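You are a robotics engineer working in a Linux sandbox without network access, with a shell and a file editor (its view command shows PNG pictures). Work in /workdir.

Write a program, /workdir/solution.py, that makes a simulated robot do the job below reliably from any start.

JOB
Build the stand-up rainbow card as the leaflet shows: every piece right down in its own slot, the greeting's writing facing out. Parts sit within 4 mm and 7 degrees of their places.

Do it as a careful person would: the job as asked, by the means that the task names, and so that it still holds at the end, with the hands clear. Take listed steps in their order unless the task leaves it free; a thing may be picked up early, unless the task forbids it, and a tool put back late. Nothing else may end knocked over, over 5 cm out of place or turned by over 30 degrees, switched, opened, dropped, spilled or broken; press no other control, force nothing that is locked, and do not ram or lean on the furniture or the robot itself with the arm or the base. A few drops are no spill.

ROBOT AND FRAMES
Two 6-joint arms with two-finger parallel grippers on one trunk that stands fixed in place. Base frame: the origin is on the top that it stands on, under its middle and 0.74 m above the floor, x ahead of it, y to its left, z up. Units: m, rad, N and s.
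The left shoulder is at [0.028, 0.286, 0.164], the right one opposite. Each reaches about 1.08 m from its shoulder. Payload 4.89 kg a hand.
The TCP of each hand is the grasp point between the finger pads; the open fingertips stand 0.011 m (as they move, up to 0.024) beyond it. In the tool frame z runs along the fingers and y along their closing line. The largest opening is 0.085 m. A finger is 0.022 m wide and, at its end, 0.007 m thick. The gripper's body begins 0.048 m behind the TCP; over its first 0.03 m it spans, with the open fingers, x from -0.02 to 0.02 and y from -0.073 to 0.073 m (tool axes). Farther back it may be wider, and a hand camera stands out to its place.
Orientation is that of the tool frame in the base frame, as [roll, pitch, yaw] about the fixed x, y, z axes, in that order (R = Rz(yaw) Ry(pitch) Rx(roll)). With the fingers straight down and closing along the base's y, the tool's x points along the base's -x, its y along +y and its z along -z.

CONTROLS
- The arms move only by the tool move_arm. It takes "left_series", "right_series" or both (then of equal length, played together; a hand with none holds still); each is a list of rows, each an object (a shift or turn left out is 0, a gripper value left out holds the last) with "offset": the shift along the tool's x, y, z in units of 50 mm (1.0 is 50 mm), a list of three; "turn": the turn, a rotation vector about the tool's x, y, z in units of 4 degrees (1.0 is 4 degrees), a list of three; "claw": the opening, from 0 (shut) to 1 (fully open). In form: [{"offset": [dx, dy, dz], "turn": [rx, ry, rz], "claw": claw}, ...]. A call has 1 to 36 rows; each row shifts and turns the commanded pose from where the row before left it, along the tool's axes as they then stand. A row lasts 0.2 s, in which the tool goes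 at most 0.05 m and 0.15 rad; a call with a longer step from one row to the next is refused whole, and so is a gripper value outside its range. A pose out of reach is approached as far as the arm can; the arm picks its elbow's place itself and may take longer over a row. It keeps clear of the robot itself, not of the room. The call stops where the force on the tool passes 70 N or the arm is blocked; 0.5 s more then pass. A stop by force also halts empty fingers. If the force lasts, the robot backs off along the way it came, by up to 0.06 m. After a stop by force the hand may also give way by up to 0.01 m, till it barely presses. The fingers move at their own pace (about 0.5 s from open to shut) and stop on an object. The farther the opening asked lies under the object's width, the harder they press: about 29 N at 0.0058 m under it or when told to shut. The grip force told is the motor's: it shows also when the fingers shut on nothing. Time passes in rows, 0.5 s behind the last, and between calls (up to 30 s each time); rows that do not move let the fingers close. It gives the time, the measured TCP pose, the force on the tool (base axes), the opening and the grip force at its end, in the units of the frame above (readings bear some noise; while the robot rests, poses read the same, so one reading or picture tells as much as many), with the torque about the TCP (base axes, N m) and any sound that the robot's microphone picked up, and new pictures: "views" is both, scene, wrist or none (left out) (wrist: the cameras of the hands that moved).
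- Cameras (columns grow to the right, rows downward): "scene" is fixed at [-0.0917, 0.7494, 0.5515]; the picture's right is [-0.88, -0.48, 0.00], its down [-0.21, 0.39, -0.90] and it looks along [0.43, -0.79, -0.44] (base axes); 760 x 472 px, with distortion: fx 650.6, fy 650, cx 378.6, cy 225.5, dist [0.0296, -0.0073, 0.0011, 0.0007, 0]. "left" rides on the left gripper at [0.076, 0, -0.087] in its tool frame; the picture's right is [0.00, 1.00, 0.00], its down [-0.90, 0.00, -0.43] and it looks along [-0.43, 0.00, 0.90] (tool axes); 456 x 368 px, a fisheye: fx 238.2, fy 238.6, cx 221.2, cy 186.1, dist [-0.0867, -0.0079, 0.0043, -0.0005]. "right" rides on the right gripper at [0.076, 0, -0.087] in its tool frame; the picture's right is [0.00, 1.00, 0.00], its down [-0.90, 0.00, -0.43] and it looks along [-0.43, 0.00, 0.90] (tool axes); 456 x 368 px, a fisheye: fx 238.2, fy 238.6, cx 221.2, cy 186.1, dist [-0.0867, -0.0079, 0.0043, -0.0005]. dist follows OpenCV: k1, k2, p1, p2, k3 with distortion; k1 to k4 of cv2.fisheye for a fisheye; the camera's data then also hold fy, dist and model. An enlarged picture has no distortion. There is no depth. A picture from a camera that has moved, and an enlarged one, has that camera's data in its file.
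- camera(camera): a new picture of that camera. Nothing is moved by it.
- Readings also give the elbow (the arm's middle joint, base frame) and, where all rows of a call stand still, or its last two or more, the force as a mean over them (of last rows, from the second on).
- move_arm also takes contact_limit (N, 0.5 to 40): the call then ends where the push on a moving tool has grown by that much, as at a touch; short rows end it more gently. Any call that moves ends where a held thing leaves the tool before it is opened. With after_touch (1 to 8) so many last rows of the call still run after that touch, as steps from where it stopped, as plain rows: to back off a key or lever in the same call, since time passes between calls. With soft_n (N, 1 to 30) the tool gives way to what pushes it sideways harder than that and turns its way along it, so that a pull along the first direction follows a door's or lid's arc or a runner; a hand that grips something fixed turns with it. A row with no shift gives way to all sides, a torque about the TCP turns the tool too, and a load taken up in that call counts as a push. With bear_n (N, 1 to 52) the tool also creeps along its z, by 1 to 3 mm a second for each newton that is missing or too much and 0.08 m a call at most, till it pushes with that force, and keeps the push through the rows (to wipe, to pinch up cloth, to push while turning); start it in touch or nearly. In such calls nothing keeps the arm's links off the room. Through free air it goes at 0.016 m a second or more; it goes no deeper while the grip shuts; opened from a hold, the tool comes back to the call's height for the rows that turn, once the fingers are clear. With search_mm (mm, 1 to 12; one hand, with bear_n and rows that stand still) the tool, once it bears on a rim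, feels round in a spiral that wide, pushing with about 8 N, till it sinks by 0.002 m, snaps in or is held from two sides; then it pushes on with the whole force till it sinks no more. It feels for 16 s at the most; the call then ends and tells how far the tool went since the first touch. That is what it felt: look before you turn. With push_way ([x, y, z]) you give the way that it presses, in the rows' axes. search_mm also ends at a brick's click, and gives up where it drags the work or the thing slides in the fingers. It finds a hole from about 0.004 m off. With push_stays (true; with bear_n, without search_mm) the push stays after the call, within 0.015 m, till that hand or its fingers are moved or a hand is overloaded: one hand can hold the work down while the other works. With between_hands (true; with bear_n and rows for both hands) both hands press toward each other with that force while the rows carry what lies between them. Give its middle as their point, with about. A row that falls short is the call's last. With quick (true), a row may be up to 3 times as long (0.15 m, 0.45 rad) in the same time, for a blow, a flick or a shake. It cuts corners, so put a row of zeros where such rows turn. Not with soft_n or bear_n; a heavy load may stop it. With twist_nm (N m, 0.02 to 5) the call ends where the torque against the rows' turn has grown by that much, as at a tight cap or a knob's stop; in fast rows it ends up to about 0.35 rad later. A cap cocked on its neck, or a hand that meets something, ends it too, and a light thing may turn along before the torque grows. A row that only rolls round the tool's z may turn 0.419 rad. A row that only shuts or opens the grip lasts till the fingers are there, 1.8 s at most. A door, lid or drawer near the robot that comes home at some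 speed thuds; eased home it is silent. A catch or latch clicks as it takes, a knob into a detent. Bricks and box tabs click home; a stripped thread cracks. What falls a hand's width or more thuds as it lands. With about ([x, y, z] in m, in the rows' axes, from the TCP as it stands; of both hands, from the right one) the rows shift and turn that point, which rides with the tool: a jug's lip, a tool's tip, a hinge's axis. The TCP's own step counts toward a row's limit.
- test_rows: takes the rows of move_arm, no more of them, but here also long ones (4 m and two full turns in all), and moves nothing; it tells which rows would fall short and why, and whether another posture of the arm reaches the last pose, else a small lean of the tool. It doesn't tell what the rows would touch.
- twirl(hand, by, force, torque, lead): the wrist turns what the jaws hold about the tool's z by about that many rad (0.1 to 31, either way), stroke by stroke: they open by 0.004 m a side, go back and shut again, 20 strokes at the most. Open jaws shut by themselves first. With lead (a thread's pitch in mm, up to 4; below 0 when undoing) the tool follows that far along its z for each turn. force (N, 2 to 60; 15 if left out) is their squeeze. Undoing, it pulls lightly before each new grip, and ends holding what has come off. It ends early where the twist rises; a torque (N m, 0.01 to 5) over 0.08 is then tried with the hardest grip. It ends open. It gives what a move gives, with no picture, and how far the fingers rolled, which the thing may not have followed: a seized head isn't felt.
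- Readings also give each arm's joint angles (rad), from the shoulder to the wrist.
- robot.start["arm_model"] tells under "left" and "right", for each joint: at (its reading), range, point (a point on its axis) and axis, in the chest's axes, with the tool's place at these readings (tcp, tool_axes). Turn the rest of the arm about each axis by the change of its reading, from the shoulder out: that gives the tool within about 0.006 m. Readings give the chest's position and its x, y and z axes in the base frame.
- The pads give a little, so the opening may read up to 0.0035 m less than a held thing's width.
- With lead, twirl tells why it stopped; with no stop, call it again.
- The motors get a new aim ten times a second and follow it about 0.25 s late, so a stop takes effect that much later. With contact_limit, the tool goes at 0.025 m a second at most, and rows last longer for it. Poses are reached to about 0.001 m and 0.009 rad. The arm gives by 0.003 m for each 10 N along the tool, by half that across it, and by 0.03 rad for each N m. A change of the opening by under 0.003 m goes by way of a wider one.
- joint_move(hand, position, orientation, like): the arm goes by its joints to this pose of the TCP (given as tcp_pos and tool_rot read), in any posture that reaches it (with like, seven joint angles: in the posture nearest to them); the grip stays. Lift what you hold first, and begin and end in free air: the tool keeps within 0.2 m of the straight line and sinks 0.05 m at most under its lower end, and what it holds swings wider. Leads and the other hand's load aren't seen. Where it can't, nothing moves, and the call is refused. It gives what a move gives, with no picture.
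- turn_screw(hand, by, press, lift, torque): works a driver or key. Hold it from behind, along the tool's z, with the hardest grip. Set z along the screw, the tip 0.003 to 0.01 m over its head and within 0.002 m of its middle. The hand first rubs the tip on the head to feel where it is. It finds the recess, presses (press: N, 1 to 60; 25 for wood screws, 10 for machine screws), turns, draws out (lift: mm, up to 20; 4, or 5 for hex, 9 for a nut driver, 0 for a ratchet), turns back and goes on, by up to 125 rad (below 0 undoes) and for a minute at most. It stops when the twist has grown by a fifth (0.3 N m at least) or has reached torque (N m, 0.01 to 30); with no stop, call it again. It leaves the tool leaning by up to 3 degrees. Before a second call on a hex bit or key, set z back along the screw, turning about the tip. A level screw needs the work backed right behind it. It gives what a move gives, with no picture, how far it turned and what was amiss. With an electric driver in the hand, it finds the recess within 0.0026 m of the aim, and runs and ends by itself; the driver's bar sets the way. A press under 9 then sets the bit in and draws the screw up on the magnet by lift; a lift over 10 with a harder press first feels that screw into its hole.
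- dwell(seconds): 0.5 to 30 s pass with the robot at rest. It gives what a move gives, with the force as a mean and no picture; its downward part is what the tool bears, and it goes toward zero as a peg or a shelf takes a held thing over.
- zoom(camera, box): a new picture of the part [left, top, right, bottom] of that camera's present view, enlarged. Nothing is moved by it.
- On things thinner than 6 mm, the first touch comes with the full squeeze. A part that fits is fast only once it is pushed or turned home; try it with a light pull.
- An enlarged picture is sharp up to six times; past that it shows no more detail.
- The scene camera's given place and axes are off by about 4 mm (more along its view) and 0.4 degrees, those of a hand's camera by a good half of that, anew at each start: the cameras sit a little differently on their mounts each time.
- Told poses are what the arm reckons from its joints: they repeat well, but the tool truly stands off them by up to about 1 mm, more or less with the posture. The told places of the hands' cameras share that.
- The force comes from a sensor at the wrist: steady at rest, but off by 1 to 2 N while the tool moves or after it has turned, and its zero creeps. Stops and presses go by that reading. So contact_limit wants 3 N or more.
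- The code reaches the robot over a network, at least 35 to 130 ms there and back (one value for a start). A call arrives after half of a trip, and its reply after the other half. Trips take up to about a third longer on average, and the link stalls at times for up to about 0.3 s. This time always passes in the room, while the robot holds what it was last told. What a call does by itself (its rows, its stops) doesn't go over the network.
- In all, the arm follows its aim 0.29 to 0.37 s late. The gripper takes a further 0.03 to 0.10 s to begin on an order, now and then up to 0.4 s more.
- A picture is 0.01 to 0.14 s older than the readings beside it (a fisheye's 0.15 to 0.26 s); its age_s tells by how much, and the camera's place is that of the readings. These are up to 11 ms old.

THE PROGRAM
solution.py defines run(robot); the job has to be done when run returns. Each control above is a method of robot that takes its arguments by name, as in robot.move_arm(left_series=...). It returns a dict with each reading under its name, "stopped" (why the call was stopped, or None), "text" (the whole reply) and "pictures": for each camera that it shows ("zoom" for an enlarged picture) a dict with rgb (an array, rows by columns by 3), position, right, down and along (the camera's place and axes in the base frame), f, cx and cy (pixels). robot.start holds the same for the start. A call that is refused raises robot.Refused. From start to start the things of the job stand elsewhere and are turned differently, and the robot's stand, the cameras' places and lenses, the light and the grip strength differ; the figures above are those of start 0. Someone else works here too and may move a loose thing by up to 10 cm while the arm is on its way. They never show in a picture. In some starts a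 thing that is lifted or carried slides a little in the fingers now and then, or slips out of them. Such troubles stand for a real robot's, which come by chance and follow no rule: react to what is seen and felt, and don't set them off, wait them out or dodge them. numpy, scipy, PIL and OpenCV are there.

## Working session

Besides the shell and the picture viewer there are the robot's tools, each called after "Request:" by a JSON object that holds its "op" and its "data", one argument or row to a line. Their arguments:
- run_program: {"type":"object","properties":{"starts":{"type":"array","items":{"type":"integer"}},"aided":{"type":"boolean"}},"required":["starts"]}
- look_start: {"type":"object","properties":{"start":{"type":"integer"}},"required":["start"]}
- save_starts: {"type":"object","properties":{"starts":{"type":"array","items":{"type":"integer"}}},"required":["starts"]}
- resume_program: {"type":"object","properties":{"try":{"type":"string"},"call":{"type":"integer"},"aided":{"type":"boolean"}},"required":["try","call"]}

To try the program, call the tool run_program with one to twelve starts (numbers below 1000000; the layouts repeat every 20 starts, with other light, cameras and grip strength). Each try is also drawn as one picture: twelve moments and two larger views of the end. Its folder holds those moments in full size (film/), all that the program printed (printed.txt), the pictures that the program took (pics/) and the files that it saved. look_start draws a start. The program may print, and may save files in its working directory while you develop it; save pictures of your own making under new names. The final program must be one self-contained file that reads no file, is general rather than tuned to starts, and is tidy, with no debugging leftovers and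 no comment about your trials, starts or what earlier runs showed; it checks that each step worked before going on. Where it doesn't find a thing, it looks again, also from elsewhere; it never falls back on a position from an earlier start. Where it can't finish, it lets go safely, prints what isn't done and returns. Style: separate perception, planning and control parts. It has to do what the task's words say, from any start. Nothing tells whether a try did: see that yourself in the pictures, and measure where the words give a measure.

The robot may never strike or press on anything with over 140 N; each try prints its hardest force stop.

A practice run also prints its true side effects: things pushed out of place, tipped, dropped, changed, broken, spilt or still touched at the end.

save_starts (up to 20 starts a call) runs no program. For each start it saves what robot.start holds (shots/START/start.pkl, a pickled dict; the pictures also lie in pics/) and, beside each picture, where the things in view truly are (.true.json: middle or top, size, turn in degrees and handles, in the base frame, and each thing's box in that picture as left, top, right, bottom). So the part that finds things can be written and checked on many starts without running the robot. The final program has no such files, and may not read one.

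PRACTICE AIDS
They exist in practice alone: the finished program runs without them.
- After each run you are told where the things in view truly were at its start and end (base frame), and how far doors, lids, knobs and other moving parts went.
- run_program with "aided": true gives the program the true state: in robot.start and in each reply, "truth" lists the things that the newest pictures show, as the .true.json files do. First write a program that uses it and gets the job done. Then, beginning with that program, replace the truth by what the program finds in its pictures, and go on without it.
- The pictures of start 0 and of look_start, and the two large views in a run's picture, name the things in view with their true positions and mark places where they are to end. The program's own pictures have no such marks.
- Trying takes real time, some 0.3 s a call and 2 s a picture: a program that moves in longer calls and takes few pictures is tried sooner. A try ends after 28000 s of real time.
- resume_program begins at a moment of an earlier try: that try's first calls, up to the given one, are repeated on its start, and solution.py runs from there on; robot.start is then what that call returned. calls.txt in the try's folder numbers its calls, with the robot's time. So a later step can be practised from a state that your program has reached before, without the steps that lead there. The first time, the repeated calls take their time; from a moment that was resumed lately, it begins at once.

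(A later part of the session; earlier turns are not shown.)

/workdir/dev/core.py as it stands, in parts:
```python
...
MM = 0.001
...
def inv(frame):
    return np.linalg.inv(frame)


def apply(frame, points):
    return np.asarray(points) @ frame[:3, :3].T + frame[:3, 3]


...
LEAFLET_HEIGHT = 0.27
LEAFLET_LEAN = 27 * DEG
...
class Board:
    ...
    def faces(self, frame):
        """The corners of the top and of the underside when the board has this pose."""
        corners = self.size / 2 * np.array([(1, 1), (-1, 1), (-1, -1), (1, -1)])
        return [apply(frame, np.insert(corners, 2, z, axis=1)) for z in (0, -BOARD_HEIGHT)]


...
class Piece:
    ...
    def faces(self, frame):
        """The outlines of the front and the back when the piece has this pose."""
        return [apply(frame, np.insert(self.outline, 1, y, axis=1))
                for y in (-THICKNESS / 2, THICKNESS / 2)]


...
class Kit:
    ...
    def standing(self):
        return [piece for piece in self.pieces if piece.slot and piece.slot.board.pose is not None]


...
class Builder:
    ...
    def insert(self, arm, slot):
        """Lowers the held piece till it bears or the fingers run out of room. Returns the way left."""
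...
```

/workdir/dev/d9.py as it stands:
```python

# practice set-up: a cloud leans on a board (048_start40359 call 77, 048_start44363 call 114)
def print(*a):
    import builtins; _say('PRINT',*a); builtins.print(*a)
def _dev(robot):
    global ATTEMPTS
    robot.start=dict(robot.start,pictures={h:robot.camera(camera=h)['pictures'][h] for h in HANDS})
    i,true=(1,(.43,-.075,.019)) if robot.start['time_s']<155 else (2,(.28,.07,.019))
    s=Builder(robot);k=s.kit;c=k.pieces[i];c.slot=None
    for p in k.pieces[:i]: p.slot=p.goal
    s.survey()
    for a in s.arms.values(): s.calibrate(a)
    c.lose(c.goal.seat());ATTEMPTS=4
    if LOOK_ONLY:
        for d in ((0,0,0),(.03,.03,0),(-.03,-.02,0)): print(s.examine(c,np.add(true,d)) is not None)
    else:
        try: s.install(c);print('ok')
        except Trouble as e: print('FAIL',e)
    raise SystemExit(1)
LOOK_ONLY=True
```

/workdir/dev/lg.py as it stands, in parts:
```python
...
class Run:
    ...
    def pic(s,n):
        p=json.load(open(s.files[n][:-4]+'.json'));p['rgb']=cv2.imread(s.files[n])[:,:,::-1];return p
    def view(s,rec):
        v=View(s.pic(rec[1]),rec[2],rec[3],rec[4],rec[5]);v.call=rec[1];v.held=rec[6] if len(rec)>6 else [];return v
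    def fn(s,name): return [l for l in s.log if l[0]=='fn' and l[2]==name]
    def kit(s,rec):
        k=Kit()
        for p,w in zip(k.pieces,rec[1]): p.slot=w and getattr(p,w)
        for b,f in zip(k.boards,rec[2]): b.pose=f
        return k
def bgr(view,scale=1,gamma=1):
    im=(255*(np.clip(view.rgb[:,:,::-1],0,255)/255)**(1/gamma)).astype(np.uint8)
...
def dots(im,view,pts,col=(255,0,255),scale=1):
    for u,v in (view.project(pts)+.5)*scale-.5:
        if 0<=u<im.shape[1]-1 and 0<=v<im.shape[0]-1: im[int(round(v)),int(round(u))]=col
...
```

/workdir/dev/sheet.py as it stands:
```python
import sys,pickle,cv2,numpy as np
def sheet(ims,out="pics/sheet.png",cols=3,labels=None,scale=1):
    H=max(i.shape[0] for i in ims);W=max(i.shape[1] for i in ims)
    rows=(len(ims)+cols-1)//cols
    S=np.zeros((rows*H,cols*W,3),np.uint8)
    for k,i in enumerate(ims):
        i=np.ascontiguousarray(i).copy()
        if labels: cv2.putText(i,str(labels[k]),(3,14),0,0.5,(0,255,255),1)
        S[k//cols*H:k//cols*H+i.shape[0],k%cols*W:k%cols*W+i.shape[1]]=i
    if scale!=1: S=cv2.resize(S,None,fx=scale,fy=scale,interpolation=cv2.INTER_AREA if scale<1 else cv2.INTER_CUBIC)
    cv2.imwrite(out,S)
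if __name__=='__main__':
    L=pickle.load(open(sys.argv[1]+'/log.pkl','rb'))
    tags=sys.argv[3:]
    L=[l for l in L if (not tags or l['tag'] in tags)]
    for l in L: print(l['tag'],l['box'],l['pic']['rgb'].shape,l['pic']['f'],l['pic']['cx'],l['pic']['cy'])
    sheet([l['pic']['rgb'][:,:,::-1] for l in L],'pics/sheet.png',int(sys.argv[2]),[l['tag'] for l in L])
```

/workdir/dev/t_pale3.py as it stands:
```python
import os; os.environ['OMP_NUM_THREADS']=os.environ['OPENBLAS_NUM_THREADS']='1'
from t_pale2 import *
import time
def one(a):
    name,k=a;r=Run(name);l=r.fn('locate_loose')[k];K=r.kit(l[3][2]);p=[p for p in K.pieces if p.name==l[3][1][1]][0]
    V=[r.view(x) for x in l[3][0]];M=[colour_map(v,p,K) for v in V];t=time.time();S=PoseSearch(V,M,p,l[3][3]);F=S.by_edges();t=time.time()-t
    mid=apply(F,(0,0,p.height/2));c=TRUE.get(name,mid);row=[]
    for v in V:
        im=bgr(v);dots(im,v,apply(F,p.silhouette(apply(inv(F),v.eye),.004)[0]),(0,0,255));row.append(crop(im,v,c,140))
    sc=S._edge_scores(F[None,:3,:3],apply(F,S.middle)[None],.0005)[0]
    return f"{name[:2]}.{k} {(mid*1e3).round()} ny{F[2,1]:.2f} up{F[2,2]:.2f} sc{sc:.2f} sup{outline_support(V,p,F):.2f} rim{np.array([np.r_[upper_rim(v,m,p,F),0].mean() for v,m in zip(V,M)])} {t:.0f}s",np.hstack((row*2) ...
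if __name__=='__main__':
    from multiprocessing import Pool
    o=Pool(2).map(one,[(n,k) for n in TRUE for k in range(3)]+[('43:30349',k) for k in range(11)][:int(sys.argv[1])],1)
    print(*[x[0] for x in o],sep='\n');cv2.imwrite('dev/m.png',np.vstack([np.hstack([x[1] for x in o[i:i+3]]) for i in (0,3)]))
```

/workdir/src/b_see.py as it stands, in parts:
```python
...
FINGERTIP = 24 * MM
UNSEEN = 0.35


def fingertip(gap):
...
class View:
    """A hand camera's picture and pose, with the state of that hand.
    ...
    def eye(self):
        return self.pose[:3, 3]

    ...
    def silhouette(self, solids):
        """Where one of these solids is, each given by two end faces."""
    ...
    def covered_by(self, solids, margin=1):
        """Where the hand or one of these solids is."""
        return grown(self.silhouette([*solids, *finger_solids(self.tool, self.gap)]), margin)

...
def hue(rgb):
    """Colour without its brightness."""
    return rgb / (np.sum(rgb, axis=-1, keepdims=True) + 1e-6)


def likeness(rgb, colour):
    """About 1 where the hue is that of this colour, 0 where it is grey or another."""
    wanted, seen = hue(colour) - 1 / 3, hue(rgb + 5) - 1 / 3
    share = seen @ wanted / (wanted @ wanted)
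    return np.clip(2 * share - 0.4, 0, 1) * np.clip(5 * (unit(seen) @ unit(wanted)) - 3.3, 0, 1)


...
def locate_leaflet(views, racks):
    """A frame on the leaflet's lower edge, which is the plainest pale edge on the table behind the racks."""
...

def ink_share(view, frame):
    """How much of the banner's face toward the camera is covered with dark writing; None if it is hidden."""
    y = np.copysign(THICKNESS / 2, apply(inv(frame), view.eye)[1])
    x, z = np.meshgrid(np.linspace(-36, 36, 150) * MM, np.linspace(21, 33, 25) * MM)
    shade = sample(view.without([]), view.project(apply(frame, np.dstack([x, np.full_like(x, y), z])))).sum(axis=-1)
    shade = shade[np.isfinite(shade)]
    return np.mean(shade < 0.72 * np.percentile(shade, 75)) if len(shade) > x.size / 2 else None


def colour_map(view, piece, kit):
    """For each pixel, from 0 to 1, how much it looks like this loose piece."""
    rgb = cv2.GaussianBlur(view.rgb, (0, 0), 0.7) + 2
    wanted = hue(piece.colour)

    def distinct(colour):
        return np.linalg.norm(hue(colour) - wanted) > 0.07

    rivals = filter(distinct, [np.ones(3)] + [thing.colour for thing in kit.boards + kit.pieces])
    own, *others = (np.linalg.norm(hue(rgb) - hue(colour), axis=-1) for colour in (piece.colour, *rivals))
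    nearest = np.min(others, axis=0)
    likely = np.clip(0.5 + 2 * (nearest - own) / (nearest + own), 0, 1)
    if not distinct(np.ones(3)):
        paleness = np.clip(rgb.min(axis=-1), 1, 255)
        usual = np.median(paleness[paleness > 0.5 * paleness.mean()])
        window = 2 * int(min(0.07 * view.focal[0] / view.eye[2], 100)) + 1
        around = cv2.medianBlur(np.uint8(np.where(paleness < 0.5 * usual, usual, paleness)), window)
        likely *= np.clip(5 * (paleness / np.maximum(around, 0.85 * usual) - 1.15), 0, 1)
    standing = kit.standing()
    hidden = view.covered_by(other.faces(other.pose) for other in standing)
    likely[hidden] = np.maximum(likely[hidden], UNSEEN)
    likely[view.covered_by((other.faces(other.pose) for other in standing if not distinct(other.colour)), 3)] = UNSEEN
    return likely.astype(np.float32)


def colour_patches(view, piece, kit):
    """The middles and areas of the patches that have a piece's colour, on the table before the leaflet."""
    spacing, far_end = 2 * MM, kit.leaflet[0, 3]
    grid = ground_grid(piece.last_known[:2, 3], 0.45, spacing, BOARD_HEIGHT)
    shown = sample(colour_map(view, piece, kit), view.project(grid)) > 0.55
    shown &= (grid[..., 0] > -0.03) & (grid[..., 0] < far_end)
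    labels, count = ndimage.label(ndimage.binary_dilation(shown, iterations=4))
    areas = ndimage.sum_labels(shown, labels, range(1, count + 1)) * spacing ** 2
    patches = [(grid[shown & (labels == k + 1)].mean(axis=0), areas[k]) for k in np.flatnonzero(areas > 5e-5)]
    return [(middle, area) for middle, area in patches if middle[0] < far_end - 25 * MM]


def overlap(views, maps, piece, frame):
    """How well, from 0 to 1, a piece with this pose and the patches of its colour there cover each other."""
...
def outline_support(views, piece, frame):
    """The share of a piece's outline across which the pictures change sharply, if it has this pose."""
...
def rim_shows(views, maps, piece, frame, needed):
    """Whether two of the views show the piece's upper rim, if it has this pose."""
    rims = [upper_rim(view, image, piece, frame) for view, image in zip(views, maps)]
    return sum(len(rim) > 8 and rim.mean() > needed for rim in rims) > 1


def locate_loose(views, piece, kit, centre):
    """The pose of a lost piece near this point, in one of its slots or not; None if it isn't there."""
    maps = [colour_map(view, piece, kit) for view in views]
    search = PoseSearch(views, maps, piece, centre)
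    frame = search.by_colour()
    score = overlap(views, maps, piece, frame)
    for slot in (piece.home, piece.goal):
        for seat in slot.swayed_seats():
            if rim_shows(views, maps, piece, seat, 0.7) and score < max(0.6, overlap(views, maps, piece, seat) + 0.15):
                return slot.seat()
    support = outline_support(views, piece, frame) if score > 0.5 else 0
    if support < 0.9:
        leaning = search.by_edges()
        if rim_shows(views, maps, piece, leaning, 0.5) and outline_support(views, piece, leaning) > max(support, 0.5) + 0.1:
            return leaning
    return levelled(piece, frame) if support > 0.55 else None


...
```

View /workdir/start0/pics/000_scene.png

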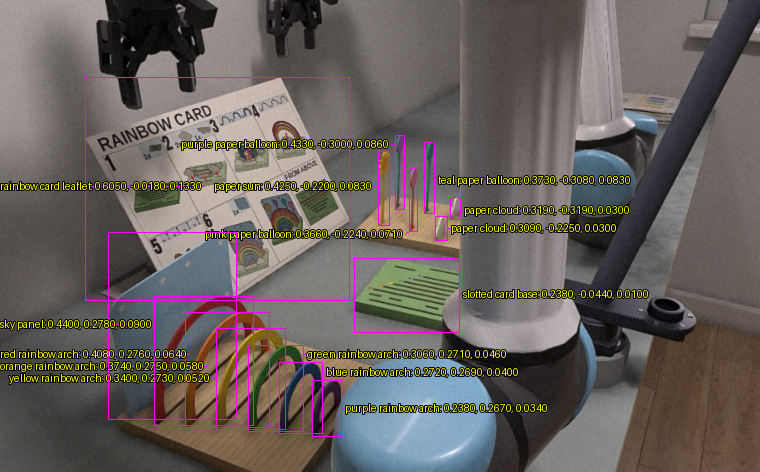

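```bash
cd /workdir && sed -n 165,262p src/c_plan.py; sed -n 120,289p src/a_kit.py
```

```text
        turn = pose(self.origin * (1, 1, 0), (0, 0, self.side * heading))
        return turn @ looking_down((0.36, -self.side * self.offset, height))


class Surroundings:
    """What an arm has to keep clear of: boards, standing pieces, the leaflet and the trunk."""

    def __init__(self, kit, arms, ignored=None):
        self.arms, self.boards, self.leaflet = arms, kit.boards, kit.leaflet
        self.trunk = np.vstack([chain((-0.1, 0, 0.085), (0.035, 0, 0.085), 0.035, 6),
                                chain((-0.01, 0, 0.02), (-0.01, 0, 0.05), 0.05, 2),
                                chain((-0.01, 0, 0.1), (-0.19, 0, 0.9), 0.022, 30)])
        things, self.top = [], BOARD_HEIGHT
        for piece in kit.standing():
            if piece is not ignored:
                sway = THICKNESS / 2 + 0.008 * piece.points[:, 2]
                things.append(np.c_[apply(piece.slot.seat(), piece.points), sway])
                self.top = max(self.top, things[-1][:, 2].max())
        for board in kit.boards:
            steps = [np.linspace(-half, half, 12) for half in board.size / 2 - 0.008]
            grid = [(x, y, -BOARD_HEIGHT / 2) for x, y in itertools.product(*steps)]
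            things.append(np.c_[apply(board.pose, grid), np.full(len(grid), BOARD_HEIGHT / 2)])
        self.things = np.vstack(things)
        self.tree = cKDTree(self.things[:, :3])

    def _room_clearance(self, spheres):
        """To the table, and to the leaflet, which leans back from behind the racks."""
        x, _, z, radius = seen_from(self.leaflet, spheres).T
        slope = z * np.sin(LEAFLET_LEAN) - x * np.cos(LEAFLET_LEAN)
        return (np.minimum(np.maximum(slope, z - LEAFLET_HEIGHT), z) - radius).min()

    def clearance(self, hand, tool, gap, load=None):
        """The room to spare at this tool pose; `load` is a held piece with its pose on the tool."""
        posture = self.arms[hand].posture(tool)
        if posture is None or abs(posture.roll) > self.arms[hand].roll_limit - 0.045:
            return -np.inf
        robot = np.vstack([self.trunk, self.arms[OTHER[hand]].column])
        bulky = np.vstack([robot, posture.upper]) + (0, 0, 0, 6 * MM)
        links = np.vstack([posture.upper[4:], posture.lower])
        near = np.vstack([self.things[self.tree.query_ball_point(apply(tool, (0, 0, -0.06)), 0.14)], bulky])
        spare = [prism_clearance(gripper_prisms(gap), seen_from(tool, near)),
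                 sphere_clearance(links, robot) - 10 * MM,
                 sphere_clearance(posture.lower[-12:], posture.upper) - 3 * MM,
                 (self.tree.query(links[:, :3])[0] - links[:, 3]).min() - 8 * MM,
                 self._room_clearance(np.vstack([links, hand_outline(tool, gap)]))]
        if load:
            piece, hold = load
            body = np.c_[apply(tool @ hold, piece.points), np.full(len(piece.points), 4 * MM)]
            spare += [self.tree.query(body[:, :3])[0].min() - 7 * MM,
                      sphere_clearance(body, bulky), self._room_clearance(body)]
        return min(spare)

    def headroom(self, hand, tool, gap):
        """The least room to spare on the way straight down to this tool pose."""
        return min(self.clearance(hand, raised(tool, lift), gap) for lift in (0, 0.012, 0.025, 0.045, 0.07))

    def release_height(self, hand, tool):
        """How far above this pose the fingers, which spring wide as they let go, miss the neighbours."""
        return next((lift for lift in (0, 3 * MM, 6 * MM)
                     if self.clearance(hand, raised(tool, lift), RELEASE_SWING) > -MM), 0)

    def snags(self, tool, opening, width):
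        """Whether a fingertip may run into the side of a board as the fingers close to this width."""
        for board, side in itertools.product(self.boards, (-1, 1)):
            tips = apply(inv(board.pose) @ tool, [[(x * MM, side * gap / 2, fingertip(width)) for x in (-11, 11)]
                                                  for gap in (opening, width)])
            before, after = (np.abs(tips[..., :2]) - board.size / 2).max(axis=-1)
            heights = tips[1, :, 2]
            rests_on_top = np.any((heights < heights.min() + MM) & (before < -3 * MM))
            if not rests_on_top and np.any((heights < 8 * MM) & (after < np.minimum(before - MM, MM))):
                return True
        return False

    def is_free(self, hand, path, gap, load=None, margin=0.0):
        return all(self.clearance(hand, tool, gap, load) > margin for tool in path)

    def viewpoint(self, hand, point, offset, roll):
        """A free pose, fingers down and wrist at this angle, with the point near that tool offset."""
        for shift in (0, 0.03, -0.03, 0.06, 0.09, 0.12):
            spot = looking_down(point + (shift, 0, offset[2]))
            posture = self.arms[hand].posture(spot)
            if posture:
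                spot = spot @ pose(turn=(0, 0, roll - posture.roll)) @ pose((-offset[0], -offset[1], 0))
                if self.is_free(hand, [spot, raised(spot, 0.06)], PICK_GAP, margin=10 * MM):
                    return spot
        return None

    def openness(self, points):
        """For each point, the level distance to the nearest thing, the robot or the leaflet."""
        solid = np.vstack([self.things, self.trunk[:8]] + [arm.column + (0, 0, 0, 0.06) for arm in self.arms.values()])
        around = (cdist(points[:, :2], solid[:, :2]) - solid[:, 3]).min(axis=1)
        return np.minimum(around, -apply(inv(self.leaflet), points)[:, 0])

    def table_spots(self, hand, tool, gap, load):
        """Poses, turned like this one, that hold the load just over the table; the most open first."""
        body = apply(tool @ load[1], load[0].points)
        low, high = self.things[:, :2].min(axis=0), self.things[:, :2].max(axis=0)
        places = itertools.product(np.linspace(0.1, high[0], 12), np.linspace(low[1], high[1], 20))
    z: float
    turn: float
    width: float
    risk: float = 0.0


class Piece:
    """A flat piece, which stands in `slot`, or lies with the pose `loose`, or is held or lost.

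    `pinches` are places for the fingertips on its faces: x, z and the hand's lean.
    `necks` are for taking it when it lies flat.
    """

    def __init__(self, name, colour, half_outline, pinches, necks, home, goal):
        half = np.array(half_outline, float) * MM
        self.name = name
        self.colour = np.array(colour, float)
        self.outline = np.vstack([half, half[::-1] * (-1, 1)])
        self.half_width, self.height = half.max(axis=0)
        self.half_foot = half[half[:, 1] == 0, 0].max()
        self.pinches = np.array(pinches, float) * (MM, MM, DEG)
        self.necks = [Neck(*neck) for neck in necks]
        self.home, self.goal = self._cut_slot(*home), self._cut_slot(*goal)
        self.slot, self.loose, self.last_known = self.home, None, None
        self.points = self._cover(4 * MM)

    @property
    def pose(self):
        return self.slot.seat() if self.slot else self.loose

    def lose(self, last_known):
        self.slot, self.loose, self.last_known = None, None, last_known

    def found(self, frame):
        """Notes where a lost piece is; its two faces look alike, so it counts as turned the least."""
        frame = max(frame, frame @ HALF_TURN, key=lambda each: np.sum(each[:3, :3] * self.last_known[:3, :3]))
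        self.slot, self.loose = None, frame
        for slot, tolerance, lean in ((self.home, 4 * MM, 0.0), (self.goal, 8 * MM, 5 * DEG)):
            errors = np.abs(apply(inv(slot.seat()) @ frame, self.points) - self.points).max(axis=1)
            if np.all(errors < tolerance + lean * self.points[:, 2]):
                self.slot = slot

    def _cut_slot(self, board, x, y):
        board.slots.append(Slot(board, x * MM, y * MM, 2 * self.half_foot + SLOT_EXCESS))
        return board.slots[-1]

    def _cover(self, spacing):
        contour = self.outline.astype(np.float32)
        grid = itertools.product(np.arange(-self.half_width, self.half_width, 2 * spacing),
                                 np.arange(0, self.height, 2 * spacing))
        inner = [(x, 0, z) for x, z in grid if cv2.pointPolygonTest(contour, (x, z), True) > THICKNESS]
        rim, normals = self.rim(spacing)
        return np.vstack([rim - normals * THICKNESS / 2] + inner)

    def rim(self, spacing):
        """Points along the outline in the piece's frame, and their outward normals."""
        ring = np.vstack([self.outline, self.outline[:1]])
        way = np.r_[0, np.cumsum(np.linalg.norm(np.diff(ring, axis=0), axis=1))]

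        def at(stations):
            x, z = (np.interp(stations, way, column) for column in ring.T)
            return np.c_[x, np.zeros_like(x), z]

        stations = np.arange(spacing / 2, way[-1] - spacing / 4, spacing)
        along = unit(at(stations + 1e-5) - at(stations))
        return at(stations), np.cross((0, 1, 0), along)

    def silhouette(self, eye, spacing):
        """Points, tangents and outward directions of the edges that bound the piece for this eye."""
        points, normals = self.rim(spacing)
        rim_shown = np.sum((eye - points) * normals, axis=1) > 0
        edges = []
        for side in (-1, 1):
            face = np.array([0, side, 0])
            keep = rim_shown != (eye @ face > THICKNESS / 2)
            edges.append(np.array([points + face * THICKNESS / 2, np.cross(normals, face), normals + face])[:, keep])
        return np.hstack(edges)

    def faces(self, frame):
        """The outlines of the front and the back when the piece has this pose."""
        return [apply(frame, np.insert(self.outline, 1, y, axis=1))
                for y in (-THICKNESS / 2, THICKNESS / 2)]


def arc(x, z, across, up, first, last):
    angles = np.linspace(first, last, int(abs(last - first) / 5) + 2) * DEG
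    return list(zip(x + across * np.cos(angles), z + up * np.sin(angles)))


def fan(x, z, reach, leans=(0, 15, -15, 25, -25)):
    """Pinches that point at (x, z) from several sides and end `reach` short of it."""
    return [(x + reach * np.sin(lean * DEG), z + reach * np.cos(lean * DEG), lean) for lean in leans]


class Kit:
    """The three boards, the leaflet's place, and the pieces in the order of the leaflet's steps."""

    def __init__(self):
        def board(name, size, slot_width, colour, tint):
            return Board(name, np.array(size) * MM, slot_width * MM, np.array(colour, float), np.float32(tint), [])

        wood = 4.2, (200, 165, 120), (1, 0, -1)
        base = board("card base", (210, 145), 5.2, (130, 160, 95), (-0.5, 1, -0.5))
        wide = board("wide rack", (210, 235), *wood)
        narrow = board("narrow rack", (170, 235), *wood)
        foot = [(0, 0), (9, 0), (9, 15), (3, 15)]
        stick = [(0, z, 0, 6) for z in (82, 60, 35)] + [(0, 7, 0, 18)]

        def cloud(name, side):
            shape = ([(0, 0), (17, 0)] + arc(18, 28, 12, 12, -95, 92)
                     + arc(0, 33, 18, 18, 23, 90))
            pinches = fan(0, 30, 0, (0, 15, -15, 24, -24, 31, -31))
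            pinches += [(8, 29, 21), (-8, 29, -21), (19, 24, 4), (-19, 24, -4)]
            necks = [(0, 3, 0, 34), (0, 28, 0, 60), (0, 25.5, 90, 51)]
            necks += [(sign * x, z, sign * turn, width, 8) for sign in (1, -1)
                      for x, z, turn, width in ((5, 18, -39, 57), (4.5, 24.5, 63, 55))]
            return Piece(f"{name} cloud", (225, 220, 215), shape, pinches, necks,
                         (narrow, 47 * side, -32.8), (base, 69 * side, -49))

        def arch(rank, name, colour):
            outer, inner = 32 + 12 * rank, 20 + 12 * rank
            shape = (arc(0, 27, inner, inner, 90, 0) + [(inner, 0), (outer, 0)]
                     + arc(0, 27, outer, outer, 0, 90))
            legs = [(side * (outer - inset), z, side * lean) for side in (1, -1)
                    for inset, z, lean in ((6, 38, 33), (8, 42, 40), (10, 46, 50))]
            necks = [(x, z, lean + 90, 13) for x, z, lean in fan(0, 27, outer - 6, (0, 45, -45))]
            necks += [(outer - 6, 14, 0, 12), (6 - outer, 14, 0, 12)]
            return Piece(f"{name} arch", colour, shape, fan(0, 27, outer - 17) + legs, necks,
                         (wide, 0, -102 + 34 * rank), (base, 0, -35 + 13 * rank))

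        def balloon(name, colour, height, home, x):
            shape = foot + arc(0, height - 17.5, 15, 17.5, -78.5, 90)
            pinches = fan(0, height - 17.5, -4) + [(4, height - 21.5, 3), (-4, height - 21.5, -3)]
            return Piece(f"{name} balloon", colour, shape, pinches, stick + [(0, height - 17.5, 0, 30)],
                         (narrow, *home), (base, x, 45))

        rays = [(r * np.cos(a * DEG), 133 + r * np.sin(a * DEG))
                for a, r in zip(range(-75, 91, 15), itertools.cycle((17, 24)))]
        banner = [(0, 0), (30, 0), (30, 16), (44, 16), (44, 39), (0, 39)]
        sky = [(0, 0), (85, 0), (85, 16), (100, 16)] + arc(84, 156, 16, 16, 0, 90) + [(0, 172)]
        self.base = base
        self.racks = [wide, narrow]
        self.boards = [base, wide, narrow]
        self.leaflet = None
        self.banner = Piece("greeting banner", (225, 212, 190), banner, fan(0, 22, 0),
                            [(0, 3, 0, 60), (43, 27.5, 90, 23), (-43, 27.5, 90, 23)],
                            (narrow, 0, -85), (base, 0, -63))
        self.pieces = [
            self.banner,
            cloud("left", -1),
            cloud("right", 1),
            arch(0, "purple", (115, 65, 145)),
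            arch(1, "blue", (55, 100, 170)),
            arch(2, "green", (75, 140, 65)),
            arch(3, "yellow", (220, 175, 45)),
            arch(4, "orange", (215, 110, 40)),
            arch(5, "red", (185, 45, 45)),
            Piece("sun", (225, 170, 35), foot + [(3, 113)] + rays, fan(0, 133, -2), stick,
                  (narrow, -40, 84.2), (base, -68, 45)),
            balloon("purple", (145, 90, 175), 163, (40, 84.2), -8),
            balloon("teal", (45, 145, 135), 157, (42, 24.2), 50),
            balloon("pink", (215, 90, 140), 133, (-42, 24.2), 83),
            Piece("sky panel", (150, 180, 205), sky, fan(21, 152, 0) + fan(-34, 152, 0), [],
                  (wide, 0, 102), (base, 0, 60)),
        ]

    def standing(self):
        return [piece for piece in self.pieces if piece.slot and piece.slot.board.pose is not None]
```

```bash
cd /workdir && grep -n "LEAFLET" src/*.py | head -3; sed -n 1,126p src/d_control.py | grep -n -A14 "def _view\|def look_wide"; python3 - <<'E'
import re
p='src/b_see.py';s=open(p).read()
s=s.replace('''def ink_share(view, frame):''','''def leaflet_faces(frame):
    """The leaflet's lower half, as a flat solid between two rows of points."""
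    edge = np.linspace((-4 * MM, -0.24, 0), (-4 * MM, 0.24, 0), 13)
    return apply(frame, [edge, edge + np.array([np.tan(LEAFLET_LEAN), 0, 1]) * LEAFLET_HEIGHT / 2])


def ink_share(view, frame):''')
old=s[s.index("    if not distinct(np.ones(3)):\n"):s.index("    return likely.astype(np.float32)")]
new='''    standing = kit.standing()
    alike = [other.faces(other.pose) for other in standing if not distinct(other.colour)]
    if not distinct(np.ones(3)):
        paleness = np.clip(rgb.min(axis=-1), 1, 255)
        usual = np.median(paleness[paleness > 0.5 * paleness.mean()])
        window = 2 * int(min(0.07 * view.focal[0] / view.eye[2], 100)) + 1
        around = cv2.medianBlur(np.uint8(np.where(paleness < 0.5 * usual, usual, paleness)), window)
        likely *= np.clip(5 * (paleness / np.maximum(around, 0.85 * usual) - 1.15), 0, 1)
        alike.append(leaflet_faces(kit.leaflet))
    hidden = view.covered_by(other.faces(other.pose) for other in standing)
    likely[hidden] = np.maximum(likely[hidden], UNSEEN)
    likely[view.covered_by(alike, 3)] = UNSEEN
'''
s=s.replace(old,new)
s=s.replace('''        if rim_shows(views, maps, piece, leaning, 0.5) and outline_support(views, piece, leaning) > max(support, 0.5) + 0.1:
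            return leaning
''','''        needed = max(support + 0.1, 0.72)
        if rim_shows(views, maps, piece, leaning, 0.5) and outline_support(views, piece, leaning) > needed:
            return leaning
''')
open(p,'w').write(s)
p='dev/lg.py';s=open(p).read()
s=s.replace('''        return k
def bgr''','''        if not hasattr(s,'leaf'):
            V=[]
            for n in [n for n,l in s.calls.items() if l[2]=='camera'][(2 if s.calls[1][2]=='camera' else 0):][:2]:
                p=s.pic(n);F=np.eye(4);F[:3]=np.c_[p['right'],p['down'],p['along'],p['position']];V.append(View(p,F,np.ones(3),F,.03))
            s.leaf=locate_leaflet(V,k.racks)
        k.leaflet=s.leaf
        return k
def bgr''')
open(p,'w').write(s)
E
./mk.sh dev/d9.py; time python3 dev/t_pale3.py 0
```

```text
src/a_kit.py:79:LEAFLET_HEIGHT = 0.27
src/a_kit.py:80:LEAFLET_LEAN = 27 * DEG
src/c_plan.py:193:        slope = z * np.sin(LEAFLET_LEAN) - x * np.cos(LEAFLET_LEAN)
110:    def _view(self, picture):
111-        return View(picture, self.tool @ self.mount, self.white, self.tool, self.gap, self.load)
112-
113:    def look_wide(self):
114-        return self._view(self._call("camera", camera=self.hand)["pictures"][self.hand])
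115-
116-    def look_at(self, points, margin=0.06):
117-        """An enlarged, undistorted picture of these points and that angle around them."""
118-        lens = self._view(self.lens)
119-        pixels = lens.project(np.reshape(points, (-1, 3)))
120-        reach = np.array([0.75, 0.68]) * lens.focal
121-        low = np.clip(pixels.min(axis=0) - margin * lens.focal, lens.centre - reach, lens.centre + reach - 80)
122-        high = np.clip(pixels.max(axis=0) + margin * lens.focal, low + 80, lens.centre + reach)
123-        box = [int(round(value)) for value in (*low, *high)]
124-        return self._view(self._call("zoom", camera=self.hand, box=box)["pictures"]["zoom"])
125-
126-
49.0 [430. -60.  27.] ny0.01 up0.47 sc1.16 sup0.87 rim[0.69 0.51 0.9 ] 3s
49.1 [430. -60.  27.] ny0.00 up0.48 sc1.18 sup0.79 rim[0.69 0.71 0.83] 4s
49.2 [430. -60.  27.] ny0.01 up0.49 sc1.19 sup0.84 rim[0.86 0.6  0.73] 3s
50.0 [284.  59.  22.] ny-0.45 up-0.71 sc1.06 sup0.85 rim[0.72 0.76 0.57] 3s
50.1 [283.  59.  22.] ny-0.45 up-0.71 sc1.06 sup0.85 rim[0.72 0.75 0.56] 3s
50.2 [284.  59.  22.] ny-0.45 up-0.71 sc1.07 sup0.88 rim[0.67 0.75 0.48] 3s
real	0m12.596s
user	0m22.165s
sys	0m1.684s
```

View /workdir/dev/m.png

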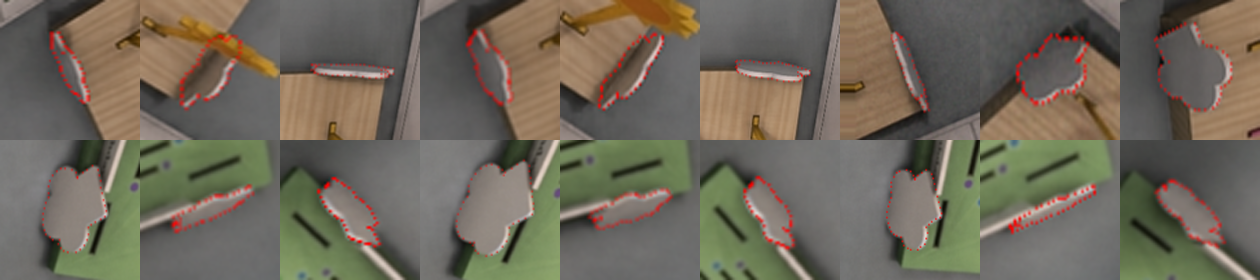

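```bash
cd /workdir && cat > dev/t_reg.py <<'E'
import os; os.environ['OMP_NUM_THREADS']=os.environ['OPENBLAS_NUM_THREADS']='1'
from lg import *
def one(d):
    r=Run(d[5:8]+':'+d.split('start')[1]);o=[]
    for k,l in enumerate(r.fn('locate_loose')):
        try:
            K=r.kit(l[3][2]);p=[p for p in K.pieces if p.name==l[3][1][1]][0];old=l[5]
            V=[r.view(x) for x in l[3][0]];new=locate_loose(V,p,K,l[3][3])
        except Exception as e: o.append(f"{d[6:8]}.{k} ERR {e!r}"[:80]);continue
        if old is None and new is None: o.append('');continue
        if old is not None and new is not None:
            a,b=apply(old,p.points),apply(new,p.points);e=cKDTree(a).query(b)[0].max()*1e3
            if e<6: o.append('');continue
        f=lambda F:'None' if F is None else f"{(apply(F,(0,0,p.height/2))*1e3).round()} ny{F[2,1]:.2f} s{outline_support(V,p,F):.2f}"
        o.append(f"{d[6:]}.{k} {p.name}: {f(old)} -> {f(new)}")
    return o
if __name__=='__main__':
    from multiprocessing import Pool
    D=[d for d in sorted(glob.glob('runs/02[3-9]_*')+glob.glob('runs/0[3-9]*')) if os.path.exists(d+'/log.pkl')]
    o=sum(Pool(2).map(one,D,1),[]);print(len(o),'cases');print(*[x for x in o if x],sep='\n')
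E
time python3 dev/t_reg.py
```

```text
166 cases
23_start55.1 sky panel: [490. 475.  91.] ny0.57 s0.67 -> [502. 460.  80.] ny0.69 s0.74
29_start3.0 sky panel: [460. 304.  82.] ny0.71 s0.71 -> [458. 306.  84.] ny0.69 s0.80
31_start203.1 purple balloon: None -> [152.  32.  85.] ny-0.00 s0.29
31_start203.2 purple balloon: None -> [152.  32.  85.] ny-0.00 s0.53
31_start203.3 purple balloon: None -> [152.  32.  85.] ny-0.00 s0.52
31_start203.5 purple balloon: None -> [152.  32.  85.] ny-0.00 s0.30
31_start203.6 purple balloon: None -> [152.  32.  85.] ny-0.00 s0.56
31_start203.7 purple balloon: [145.  -5.  92.] ny0.57 s0.47 -> [152.  32.  85.] ny-0.00 s0.55
31_start203.8 purple balloon: None -> [152.  32.  85.] ny-0.00 s0.57
31_start203.9 purple balloon: None -> [152.  32.  85.] ny-0.00 s0.31
31_start203.11 purple balloon: None -> [152.  32.  85.] ny-0.00 s0.54
31_start203.12 purple balloon: None -> [152.  32.  85.] ny-0.00 s0.31
31_start203.14 purple balloon: None -> [152.  32.  85.] ny-0.00 s0.58
31_start203.15 purple balloon: None -> [152.  32.  85.] ny-0.00 s0.31
31_start203.17 purple balloon: None -> [152.  32.  85.] ny-0.00 s0.58
31_start203.18 purple balloon: None -> [152.  32.  85.] ny-0.00 s0.30
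31_start203.20 purple balloon: None -> [152.  32.  85.] ny-0.00 s0.58
31_start203.21 purple balloon: None -> [152.  32.  85.] ny-0.00 s0.29
31_start209.0 pink balloon: None -> [325.  49.  70.] ny0.00 s0.42
31_start209.2 pink balloon: None -> [325.  49.  70.] ny0.00 s0.50
31_start209.5 pink balloon: None -> [325.  49.  70.] ny0.00 s0.45
31_start209.6 pink balloon: None -> [376. -32.  71.] ny-0.53 s0.89
31_start209.8 pink balloon: None -> [325.  49.  70.] ny0.00 s0.44
31_start209.9 pink balloon: None -> [378. -34.  71.] ny0.54 s0.89
31_start209.10 pink balloon: [325.  49.  70.] ny0.09 s0.55 -> [325.  49.  70.] ny0.00 s0.49
31_start217.0 sun: None -> [152. -65.  82.] ny-0.00 s0.58
31_start217.1 sun: None -> [152. -65.  82.] ny-0.00 s0.55
31_start217.2 sun: None -> [152. -65.  82.] ny-0.00 s0.56
31_start217.3 sun: None -> [152. -65.  82.] ny-0.00 s0.42
31_start217.5 sun: None -> [152. -65.  82.] ny-0.00 s0.56
31_start217.6 sun: None -> [152. -65.  82.] ny-0.00 s0.56
31_start217.7 sun: None -> [152. -65.  82.] ny-0.00 s0.42
31_start217.8 sun: None -> [152. -65.  82.] ny-0.00 s0.55
31_start217.9 sun: None -> [152. -65.  82.] ny-0.00 s0.53
31_start217.10 sun: None -> [152. -65.  82.] ny-0.00 s0.55
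31_start217.11 sun: None -> [152. -65.  82.] ny-0.00 s0.43
31_start217.12 sun: None -> [152. -65.  82.] ny-0.00 s0.58
31_start217.13 sun: None -> [152. -65.  82.] ny-0.00 s0.54
31_start217.14 sun: None -> [152. -65.  82.] ny-0.00 s0.57
31_start217.15 sun: None -> [152. -65.  82.] ny-0.00 s0.43
31_start217.16 sun: None -> [152. -65.  82.] ny-0.00 s0.59
31_start217.17 sun: None -> [152. -65.  82.] ny-0.00 s0.58
31_start217.18 sun: None -> [152. -65.  82.] ny-0.00 s0.58
31_start217.19 sun: None -> [152. -65.  82.] ny-0.00 s0.42
31_start217.20 sun: None -> [152. -65.  82.] ny-0.00 s0.57
31_start217.21 sun: None -> [152. -65.  82.] ny-0.00 s0.56
31_start217.22 sun: None -> [152. -65.  82.] ny-0.00 s0.54
31_start217.23 sun: None -> [152. -65.  82.] ny-0.00 s0.41
31_start217.24 sun: None -> [152. -65.  82.] ny-0.00 s0.57
31_start217.25 sun: None -> [152. -65.  82.] ny-0.00 s0.56
31_start217.26 sun: None -> [152. -65.  82.] ny-0.00 s0.59
31_start217.27 sun: None -> [152. -65.  82.] ny-0.00 s0.43
31_start2321.1 pink balloon: [280. 201.  70.] ny-0.06 s0.56 -> [279. 201.  70.] ny-0.00 s0.47
31_start39.3 red arch: None -> [291. 120.  63.] ny-0.00 s0.64
33_start3322.0 purple balloon: [200.  81.  99.] ny0.63 s0.78 -> [201.  71.  83.] ny-0.21 s0.90
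33_start3322.1 purple balloon: None -> [199.  69.  82.] ny-0.18 s0.89
43_start30349.4 left cloud: [-47. -78.  11.] ny0.92 s0.40 -> None
43_start30349.5 left cloud: [-47. -79.   6.] ny0.97 s0.40 -> None
43_start30349.6 left cloud: [  25. -355.  112.] ny0.58 s0.24 -> None
43_start30349.9 left cloud: [-49. -78.  15.] ny0.84 s0.41 -> None
43_start30349.10 left cloud: [-50. -78.  14.] ny0.83 s0.47 -> None
49_start40359.0 left cloud: None -> [430. -60.  27.] ny0.01 s0.87
49_start40359.1 left cloud: [522.  65.  44.] ny0.81 s0.59 -> [430. -60.  27.] ny0.00 s0.79
49_start40359.2 left cloud: None -> [430. -60.  27.] ny0.01 s0.83
49_start40359.3 left cloud: None -> [430. -60.  27.] ny0.00 s0.88
50_start44363.0 right cloud: None -> [284.  60.  22.] ny-0.45 s0.85
50_start44363.1 right cloud: None -> [283.  59.  22.] ny-0.44 s0.85
50_start44363.2 right cloud: None -> [284.  59.  22.] ny-0.45 s0.88
real	4m27.303s
user	8m6.613s
sys	0m34.227s
```

```bash
cd /workdir && cat > dev/t_v.py <<'E'
from lg import *
rows=[]
for name,k in (('31:209',6),('31:209',9),('33:3322',0)):
    r=Run(name);l=r.fn('locate_loose')[k];K=r.kit(l[3][2]);p=[p for p in K.pieces if p.name==l[3][1][1]][0]
    V=[r.view(x) for x in l[3][0]];F=locate_loose(V,p,K,l[3][3]);row=[];M=[colour_map(v,p,K) for v in V]
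    print(len(V),l[3][3],overlap(V,M,p,F),[round(outline_support([v],p,F),2) for v in V])
    for v in V:
        im=bgr(v);dots(im,v,apply(F,p.silhouette(apply(inv(F),v.eye),.001)[0]),(255,255,0));row.append(cv2.resize(im,(330,260),interpolation=cv2.INTER_AREA))
    rows.append(np.hstack((row*2)[:3]))
cv2.imwrite('dev/m.png',np.vstack(rows))
E
python3 dev/t_v.py
```

```text
3 [ 0.35 -0.07  0.02] 0.25681683 [np.float64(0.79), np.float64(0.97), np.float64(0.93)]
3 [ 0.35 -0.07  0.02] 0.23785798 [np.float64(0.78), np.float64(0.94), np.float64(0.93)]
3 [0.16 0.09 0.02] 0.546823 [np.float64(0.96), np.float64(0.79), np.float64(0.95)]
```

View /workdir/dev/m.png

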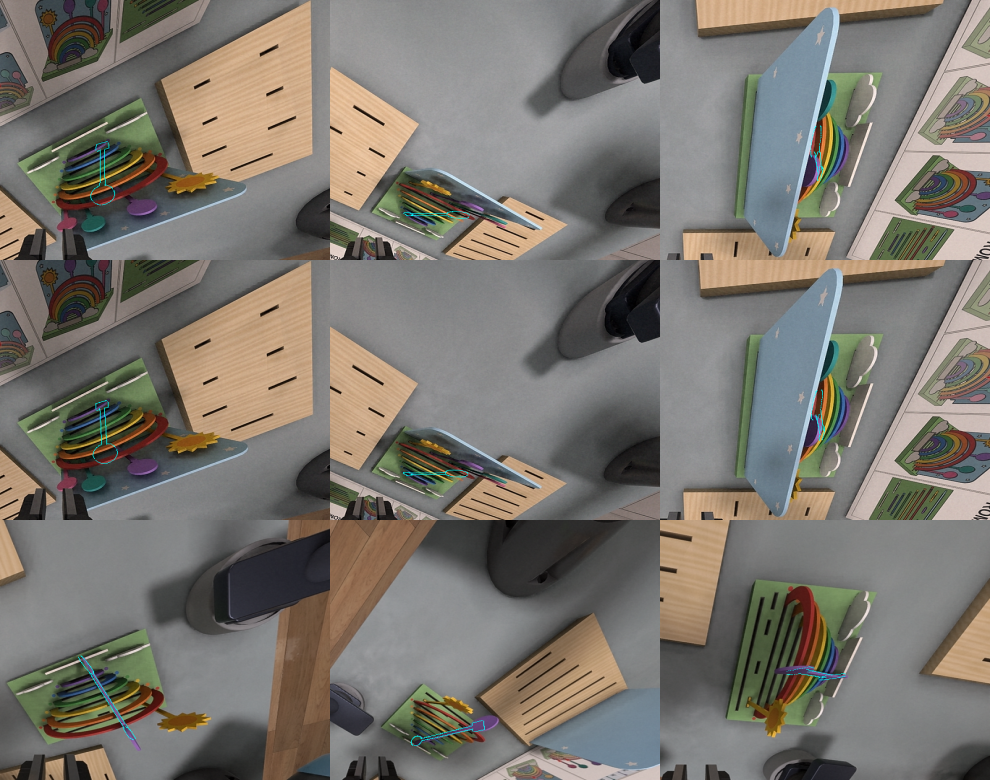

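```bash
cd /workdir && python3 - <<'E'
p='src/b_see.py';s=open(p).read()
old=s[s.index("def colour_map(view, piece, kit):"):s.index("def colour_patches(view, piece, kit):")]
new='''def colour_map(view, piece, kit):
    """For each pixel, from 0 to 1, how much it looks like this loose piece."""
    rgb = cv2.GaussianBlur(view.rgb, (0, 0), 0.7) + 2
    colours = [GREY] + [thing.colour for thing in kit.boards + kit.pieces]
    rivals = [colour for colour in colours if not same_hue(colour, piece.colour)]
    own, *others = (np.linalg.norm(hue(rgb) - hue(colour), axis=-1) for colour in (piece.colour, *rivals))
    nearest = np.min(others, axis=0)
    likely = np.clip(0.5 + 2 * (nearest - own) / (nearest + own), 0, 1)
    standing = kit.standing()
    alike = [other.faces(other.pose) for other in standing if same_hue(other.colour, piece.colour)]
    if same_hue(piece.colour, GREY):
        paleness = np.clip(rgb.min(axis=-1), 1, 255)
        usual = np.median(paleness[paleness > 0.5 * paleness.mean()])
        window = 2 * int(min(0.07 * view.focal[0] / view.eye[2], 100)) + 1
        around = cv2.medianBlur(np.uint8(np.where(paleness < 0.5 * usual, usual, paleness)), window)
        likely *= np.clip(5 * (paleness / np.maximum(around, 0.85 * usual) - 1.15), 0, 1)
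        alike.append(leaflet_faces(kit.leaflet))
    hidden = view.covered_by(other.faces(other.pose) for other in standing)
    likely[hidden] = np.maximum(likely[hidden], UNSEEN)
    likely[view.covered_by(alike, 3)] = UNSEEN
    return likely.astype(np.float32)


'''
s=s.replace(old,new)
s=s.replace('''def likeness(rgb, colour):''','''def same_hue(first, second):
    return np.linalg.norm(hue(first) - hue(second)) <= 0.07


def likeness(rgb, colour):''')
s=s.replace("UNSEEN = 0.35\n","UNSEEN = 0.35\nGREY = np.ones(3)\n")
s=s.replace('''        needed = max(support + 0.1, 0.72)
        if rim_shows(views, maps, piece, leaning, 0.5) and outline_support(views, piece, leaning) > needed:
            return leaning
''','''        if ((same_hue(piece.colour, GREY) or overlap(views, maps, piece, leaning) > 0.45)
                and rim_shows(views, maps, piece, leaning, 0.5)
                and outline_support(views, piece, leaning) > max(support + 0.1, 0.72)):
            return leaning
''')
open(p,'w').write(s)
E
grep -n "GREY\|same_hue" src/*.py | wc -l; sed -i 's/^LOOK_ONLY=True/LOOK_ONLY=False/' dev/d9.py; ./mk.sh dev/d9.py; python3 - <<'E'
import sys;sys.path.insert(0,'dev')
from lg import *
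for name,k in (('31:209',6),('31:209',9),('33:3322',0),('33:3322',1),('49:40359',1),('50:44363',1)):
    r=Run(name);l=r.fn('locate_loose')[k];K=r.kit(l[3][2]);p=[p for p in K.pieces if p.name==l[3][1][1]][0]
    V=[r.view(x) for x in l[3][0]];F=locate_loose(V,p,K,l[3][3]);print(name,k,F is not None and (apply(F,(0,0,p.height/2))*1e3).round())
E
sed -n 300,471p src/c_plan.py
```

```text
7
31:209 6 False
31:209 9 False
33:3322 0 [201.  71.  83.]
33:3322 1 [199.  69.  82.]
49:40359 1 [430. -60.  27.]
50:44363 1 [283.  59.  22.]
                         for side, poses in ((hand, path), (OTHER[hand], other_path)))
        return sphere_clearance(np.vstack(first), np.vstack(second)) if first and second else np.inf

    def parking_spots(self, hand, other_path, spare):
        """Poses at which this hand's arm is that far from the other one's path."""
        spots = [self.arms[hand].parking(heading * DEG, height)
                 for heading in (10, 40, 75, -15, 110, 165) for height in (0.42, 0.62)]
        return [spot for spot in spots if self.arm_clearance(hand, [spot], other_path) > spare]


@dataclass(eq=False)
class Grip:
    """A way to hold a piece: a hand, the tool's pose in the piece's frame and the width held.

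    With a `slant`, the fingers close at that angle to the faces, and the piece turns as it is lifted.
    `play` is how much wider than the piece they open, and `risk` adds to the grip's cost.
    """
    hand: str
    on_piece: np.ndarray
    width: float = THICKNESS
    slant: float = 0.0
    play: float = LOOSE_PLAY
    risk: float = 0.0

    @property
    def span(self):
        """The gap at which the fingers meet the piece."""
        return self.width / np.cos(self.slant) + RIM_BITE * abs(np.tan(self.slant))

    @property
    def opening(self):
        return self.span + self.play * np.cos(self.slant) ** 2

    def taking(self, frame):
        """The tool's pose for taking a piece that has this pose."""
        return frame @ self.on_piece @ turned_about((0, 0, FINGERTIP - RIM_BITE / 2), (self.slant, 0, 0))


def face_grips(pinches):
    return [Grip(hand, pose((x, 0, z), (0, lean, 0)) @ looking_down((0, 0, FINGERTIP), yaw))
            for hand, (x, z, lean), yaw in itertools.product(HANDS, pinches, (0, np.pi))]


def rim_grips(piece):
    """Grips on the faces, all round the rim."""
    points, normals = piece.rim(max(piece.height / 4, 15 * MM))
    tips = points - RIM_BITE * normals
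    return face_grips(np.c_[tips[:, 0], tips[:, 2], np.arctan2(normals[:, 0], normals[:, 2])])


def loose_grips(piece):
    """Further grips for a fallen piece: round the rim, also aslant, and on its edges."""
    grips = [Grip(grip.hand, grip.on_piece, slant=slant * DEG) for grip in rim_grips(piece) for slant in (0, 35, -35)]
    for hand, neck, side in itertools.product(HANDS, piece.necks, (90, -90)):
        x, z, turn, width = neck.x * MM, neck.z * MM, neck.turn * DEG, neck.width * MM
        underside = pose((x, 0, z), (0, turn, 0)) @ pose(turn=(side * DEG, 0, 0)) @ pose((0, 0, -THICKNESS / 2))
        for yaw, lean in itertools.product((90, -90), (0, 20, -20)):
            tip = underside @ looking_down((0, 0, 0), yaw * DEG) @ pose(turn=(0, lean * DEG, 0))
            tool = tip @ pose((11 * MM * np.sign(lean), 0, -fingertip(width)))
            grips += [Grip(hand, tool, width, risk=neck.risk),
                      Grip(hand, tool, width, play=TIGHT_PLAY, risk=neck.risk + 3)]
    return grips


def awkwardness(tool, spare):
    """Grows with the hand's lean and the lack of room; infinite if the hand doesn't fit."""
    if spare <= 0:
        return np.inf
    return (np.arccos(np.clip(-tool[2, 2], -1, 1)) / (21 * DEG)) ** 2 + max(0.0, 1.5 - spare / (2.5 * MM))


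def gathering_cost(frame, grip, room):
    """The cost of taking a loose piece that has this pose."""
    tool, gap = grip.taking(frame), grip.opening
    if tool[2, 2] > -0.3:
        return np.inf
    spare = min(room.clearance(grip.hand, backed_off(tool, distance * MM), gap) for distance in (4, 18))
    if spare > 0:
        spare = min(spare, room.headroom(grip.hand, backed_off(tool, LOOSE_APPROACH), gap))
    return awkwardness(tool, spare) + 10 * abs(grip.slant) + grip.risk + 20 * room.snags(tool, gap, grip.span)


def taking_cost(piece, grip, room):
    if not piece.slot:
        return gathering_cost(piece.pose, grip, room)
    tool = grip.taking(piece.pose)
    return awkwardness(tool, room.headroom(grip.hand, tool, PICK_GAP))


def placing_cost(piece, grip, room):
    tool = piece.goal.seat() @ grip.on_piece
    off_centre = abs(apply(grip.on_piece, (0, 0, FINGERTIP))[0]) / piece.half_width
    return awkwardness(tool, room.headroom(grip.hand, tool, RELEASE_GAP)) + 2 * off_centre


def is_sure(piece, grip, room):
    """Whether the fingers reach far enough onto the piece from above, and the hand can put it in like that."""
    x, _, z = apply(inv(grip.on_piece), piece.rim(2 * MM)[0]).T
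    tool = piece.goal.seat() @ grip.on_piece
    return (np.any((np.abs(x) < 8 * MM) & (z < FINGERTIP - piece.height / 40))
            and tool[2, 2] < -0.55 and room.headroom(grip.hand, tool, RELEASE_GAP) > -4 * MM)


def cheapest_first(options, cost):
    costs = [cost(option) for option in options]
    return [options[k] for k in np.argsort(costs, kind="stable") if np.isfinite(costs[k])]


def placing_grips(piece, room):
    return cheapest_first(face_grips(piece.pinches), lambda grip: placing_cost(piece, grip, room))


def direct_grips(piece, room, last_hand):
    """The grips that fit both where the piece is and at its goal, best first."""
    near_hand = "left" if piece.pose[1, 3] > piece.goal.seat()[1, 3] else "right"
    return cheapest_first(placing_grips(piece, room),
                          lambda grip: taking_cost(piece, grip, room) + placing_cost(piece, grip, room)
                          + (grip.hand != near_hand) + 0.5 * (grip.hand != last_hand))


def meeting_pose(*grips):
    """A piece's pose in front of the robot at which each of its two hands leans to its own side."""
    left, right = (grip.on_piece for grip in sorted(grips, key=lambda grip: grip.hand))
    across = unit(backed_off(left, 0.15)[:3, 3] - backed_off(right, 0.15)[:3, 3])
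    ahead = unit(np.cross(left[:3, 2] + right[:3, 2], across))
    middle = np.eye(4)
    middle[:3] = np.c_[ahead, across, np.cross(ahead, across), (left[:3, 3] + right[:3, 3]) / 2]
    return pose(MEETING_POINT) @ inv(middle)


def receiving_grips(giving, candidates, room):
    """Those of the grips with which the other hand can take the piece over, best first."""
    def cost(grip):
        hand = seen_from(giving.on_piece, hand_outline(grip.on_piece, grip.width + 2 * LOOSE_PLAY))
        other = seen_from(grip.on_piece, hand_outline(giving.on_piece, giving.width + LOOSE_PLAY))
        spare = min(prism_clearance(gripper_prisms(giving.width + LOOSE_PLAY), hand),
                    prism_clearance(gripper_prisms(grip.width + 2 * LOOSE_PLAY), other))
        if spare < 4 * MM:
            return np.inf
        meeting = meeting_pose(giving, grip)
        tools = {each.hand: meeting @ each.on_piece for each in (giving, grip)}
        if not all(room.is_free(hand, line(backed_off(tool, 0.18), tool), PICK_GAP) for hand, tool in tools.items()):
            return np.inf
        wrists = sphere_clearance(*(room.arms[hand].posture(tool).lower for hand, tool in tools.items()))
        return 10 * MM / min(spare, 20 * MM) + 0.1 / min(wrists, 0.15) if wrists > 0.05 else np.inf

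    return cheapest_first([grip for grip in candidates if grip.hand != giving.hand], cost)


def passing_grips(piece, giving, room):
    """Grips for the other hand: those that can put the piece in, then those that can pass it back to one."""
    placing = placing_grips(piece, room)
    for grip in receiving_grips(giving, placing, room):
        taken, placed = meeting_pose(giving, grip) @ grip.on_piece, piece.goal.seat() @ grip.on_piece
        if room.route(grip.hand, taken, placed, THICKNESS, (piece, inv(grip.on_piece))):
            yield grip
    for grip in receiving_grips(giving, rim_grips(piece), room):
        if receiving_grips(grip, placing, room):
            yield grip


def relay_grips(piece, room):
    """The grips that can take a piece; first those from which the other hand can best take it over."""
    def cost(grip):
        return taking_cost(piece, grip, room)

    candidates = face_grips(piece.pinches) + ([] if piece.slot else loose_grips(piece))
    placing = placing_grips(piece, room)
    return cheapest_first(cheapest_first(candidates, cost)[:24],
                          lambda grip: cost(grip) + 3 / (0.2 + len(receiving_grips(grip, placing, room))))
```

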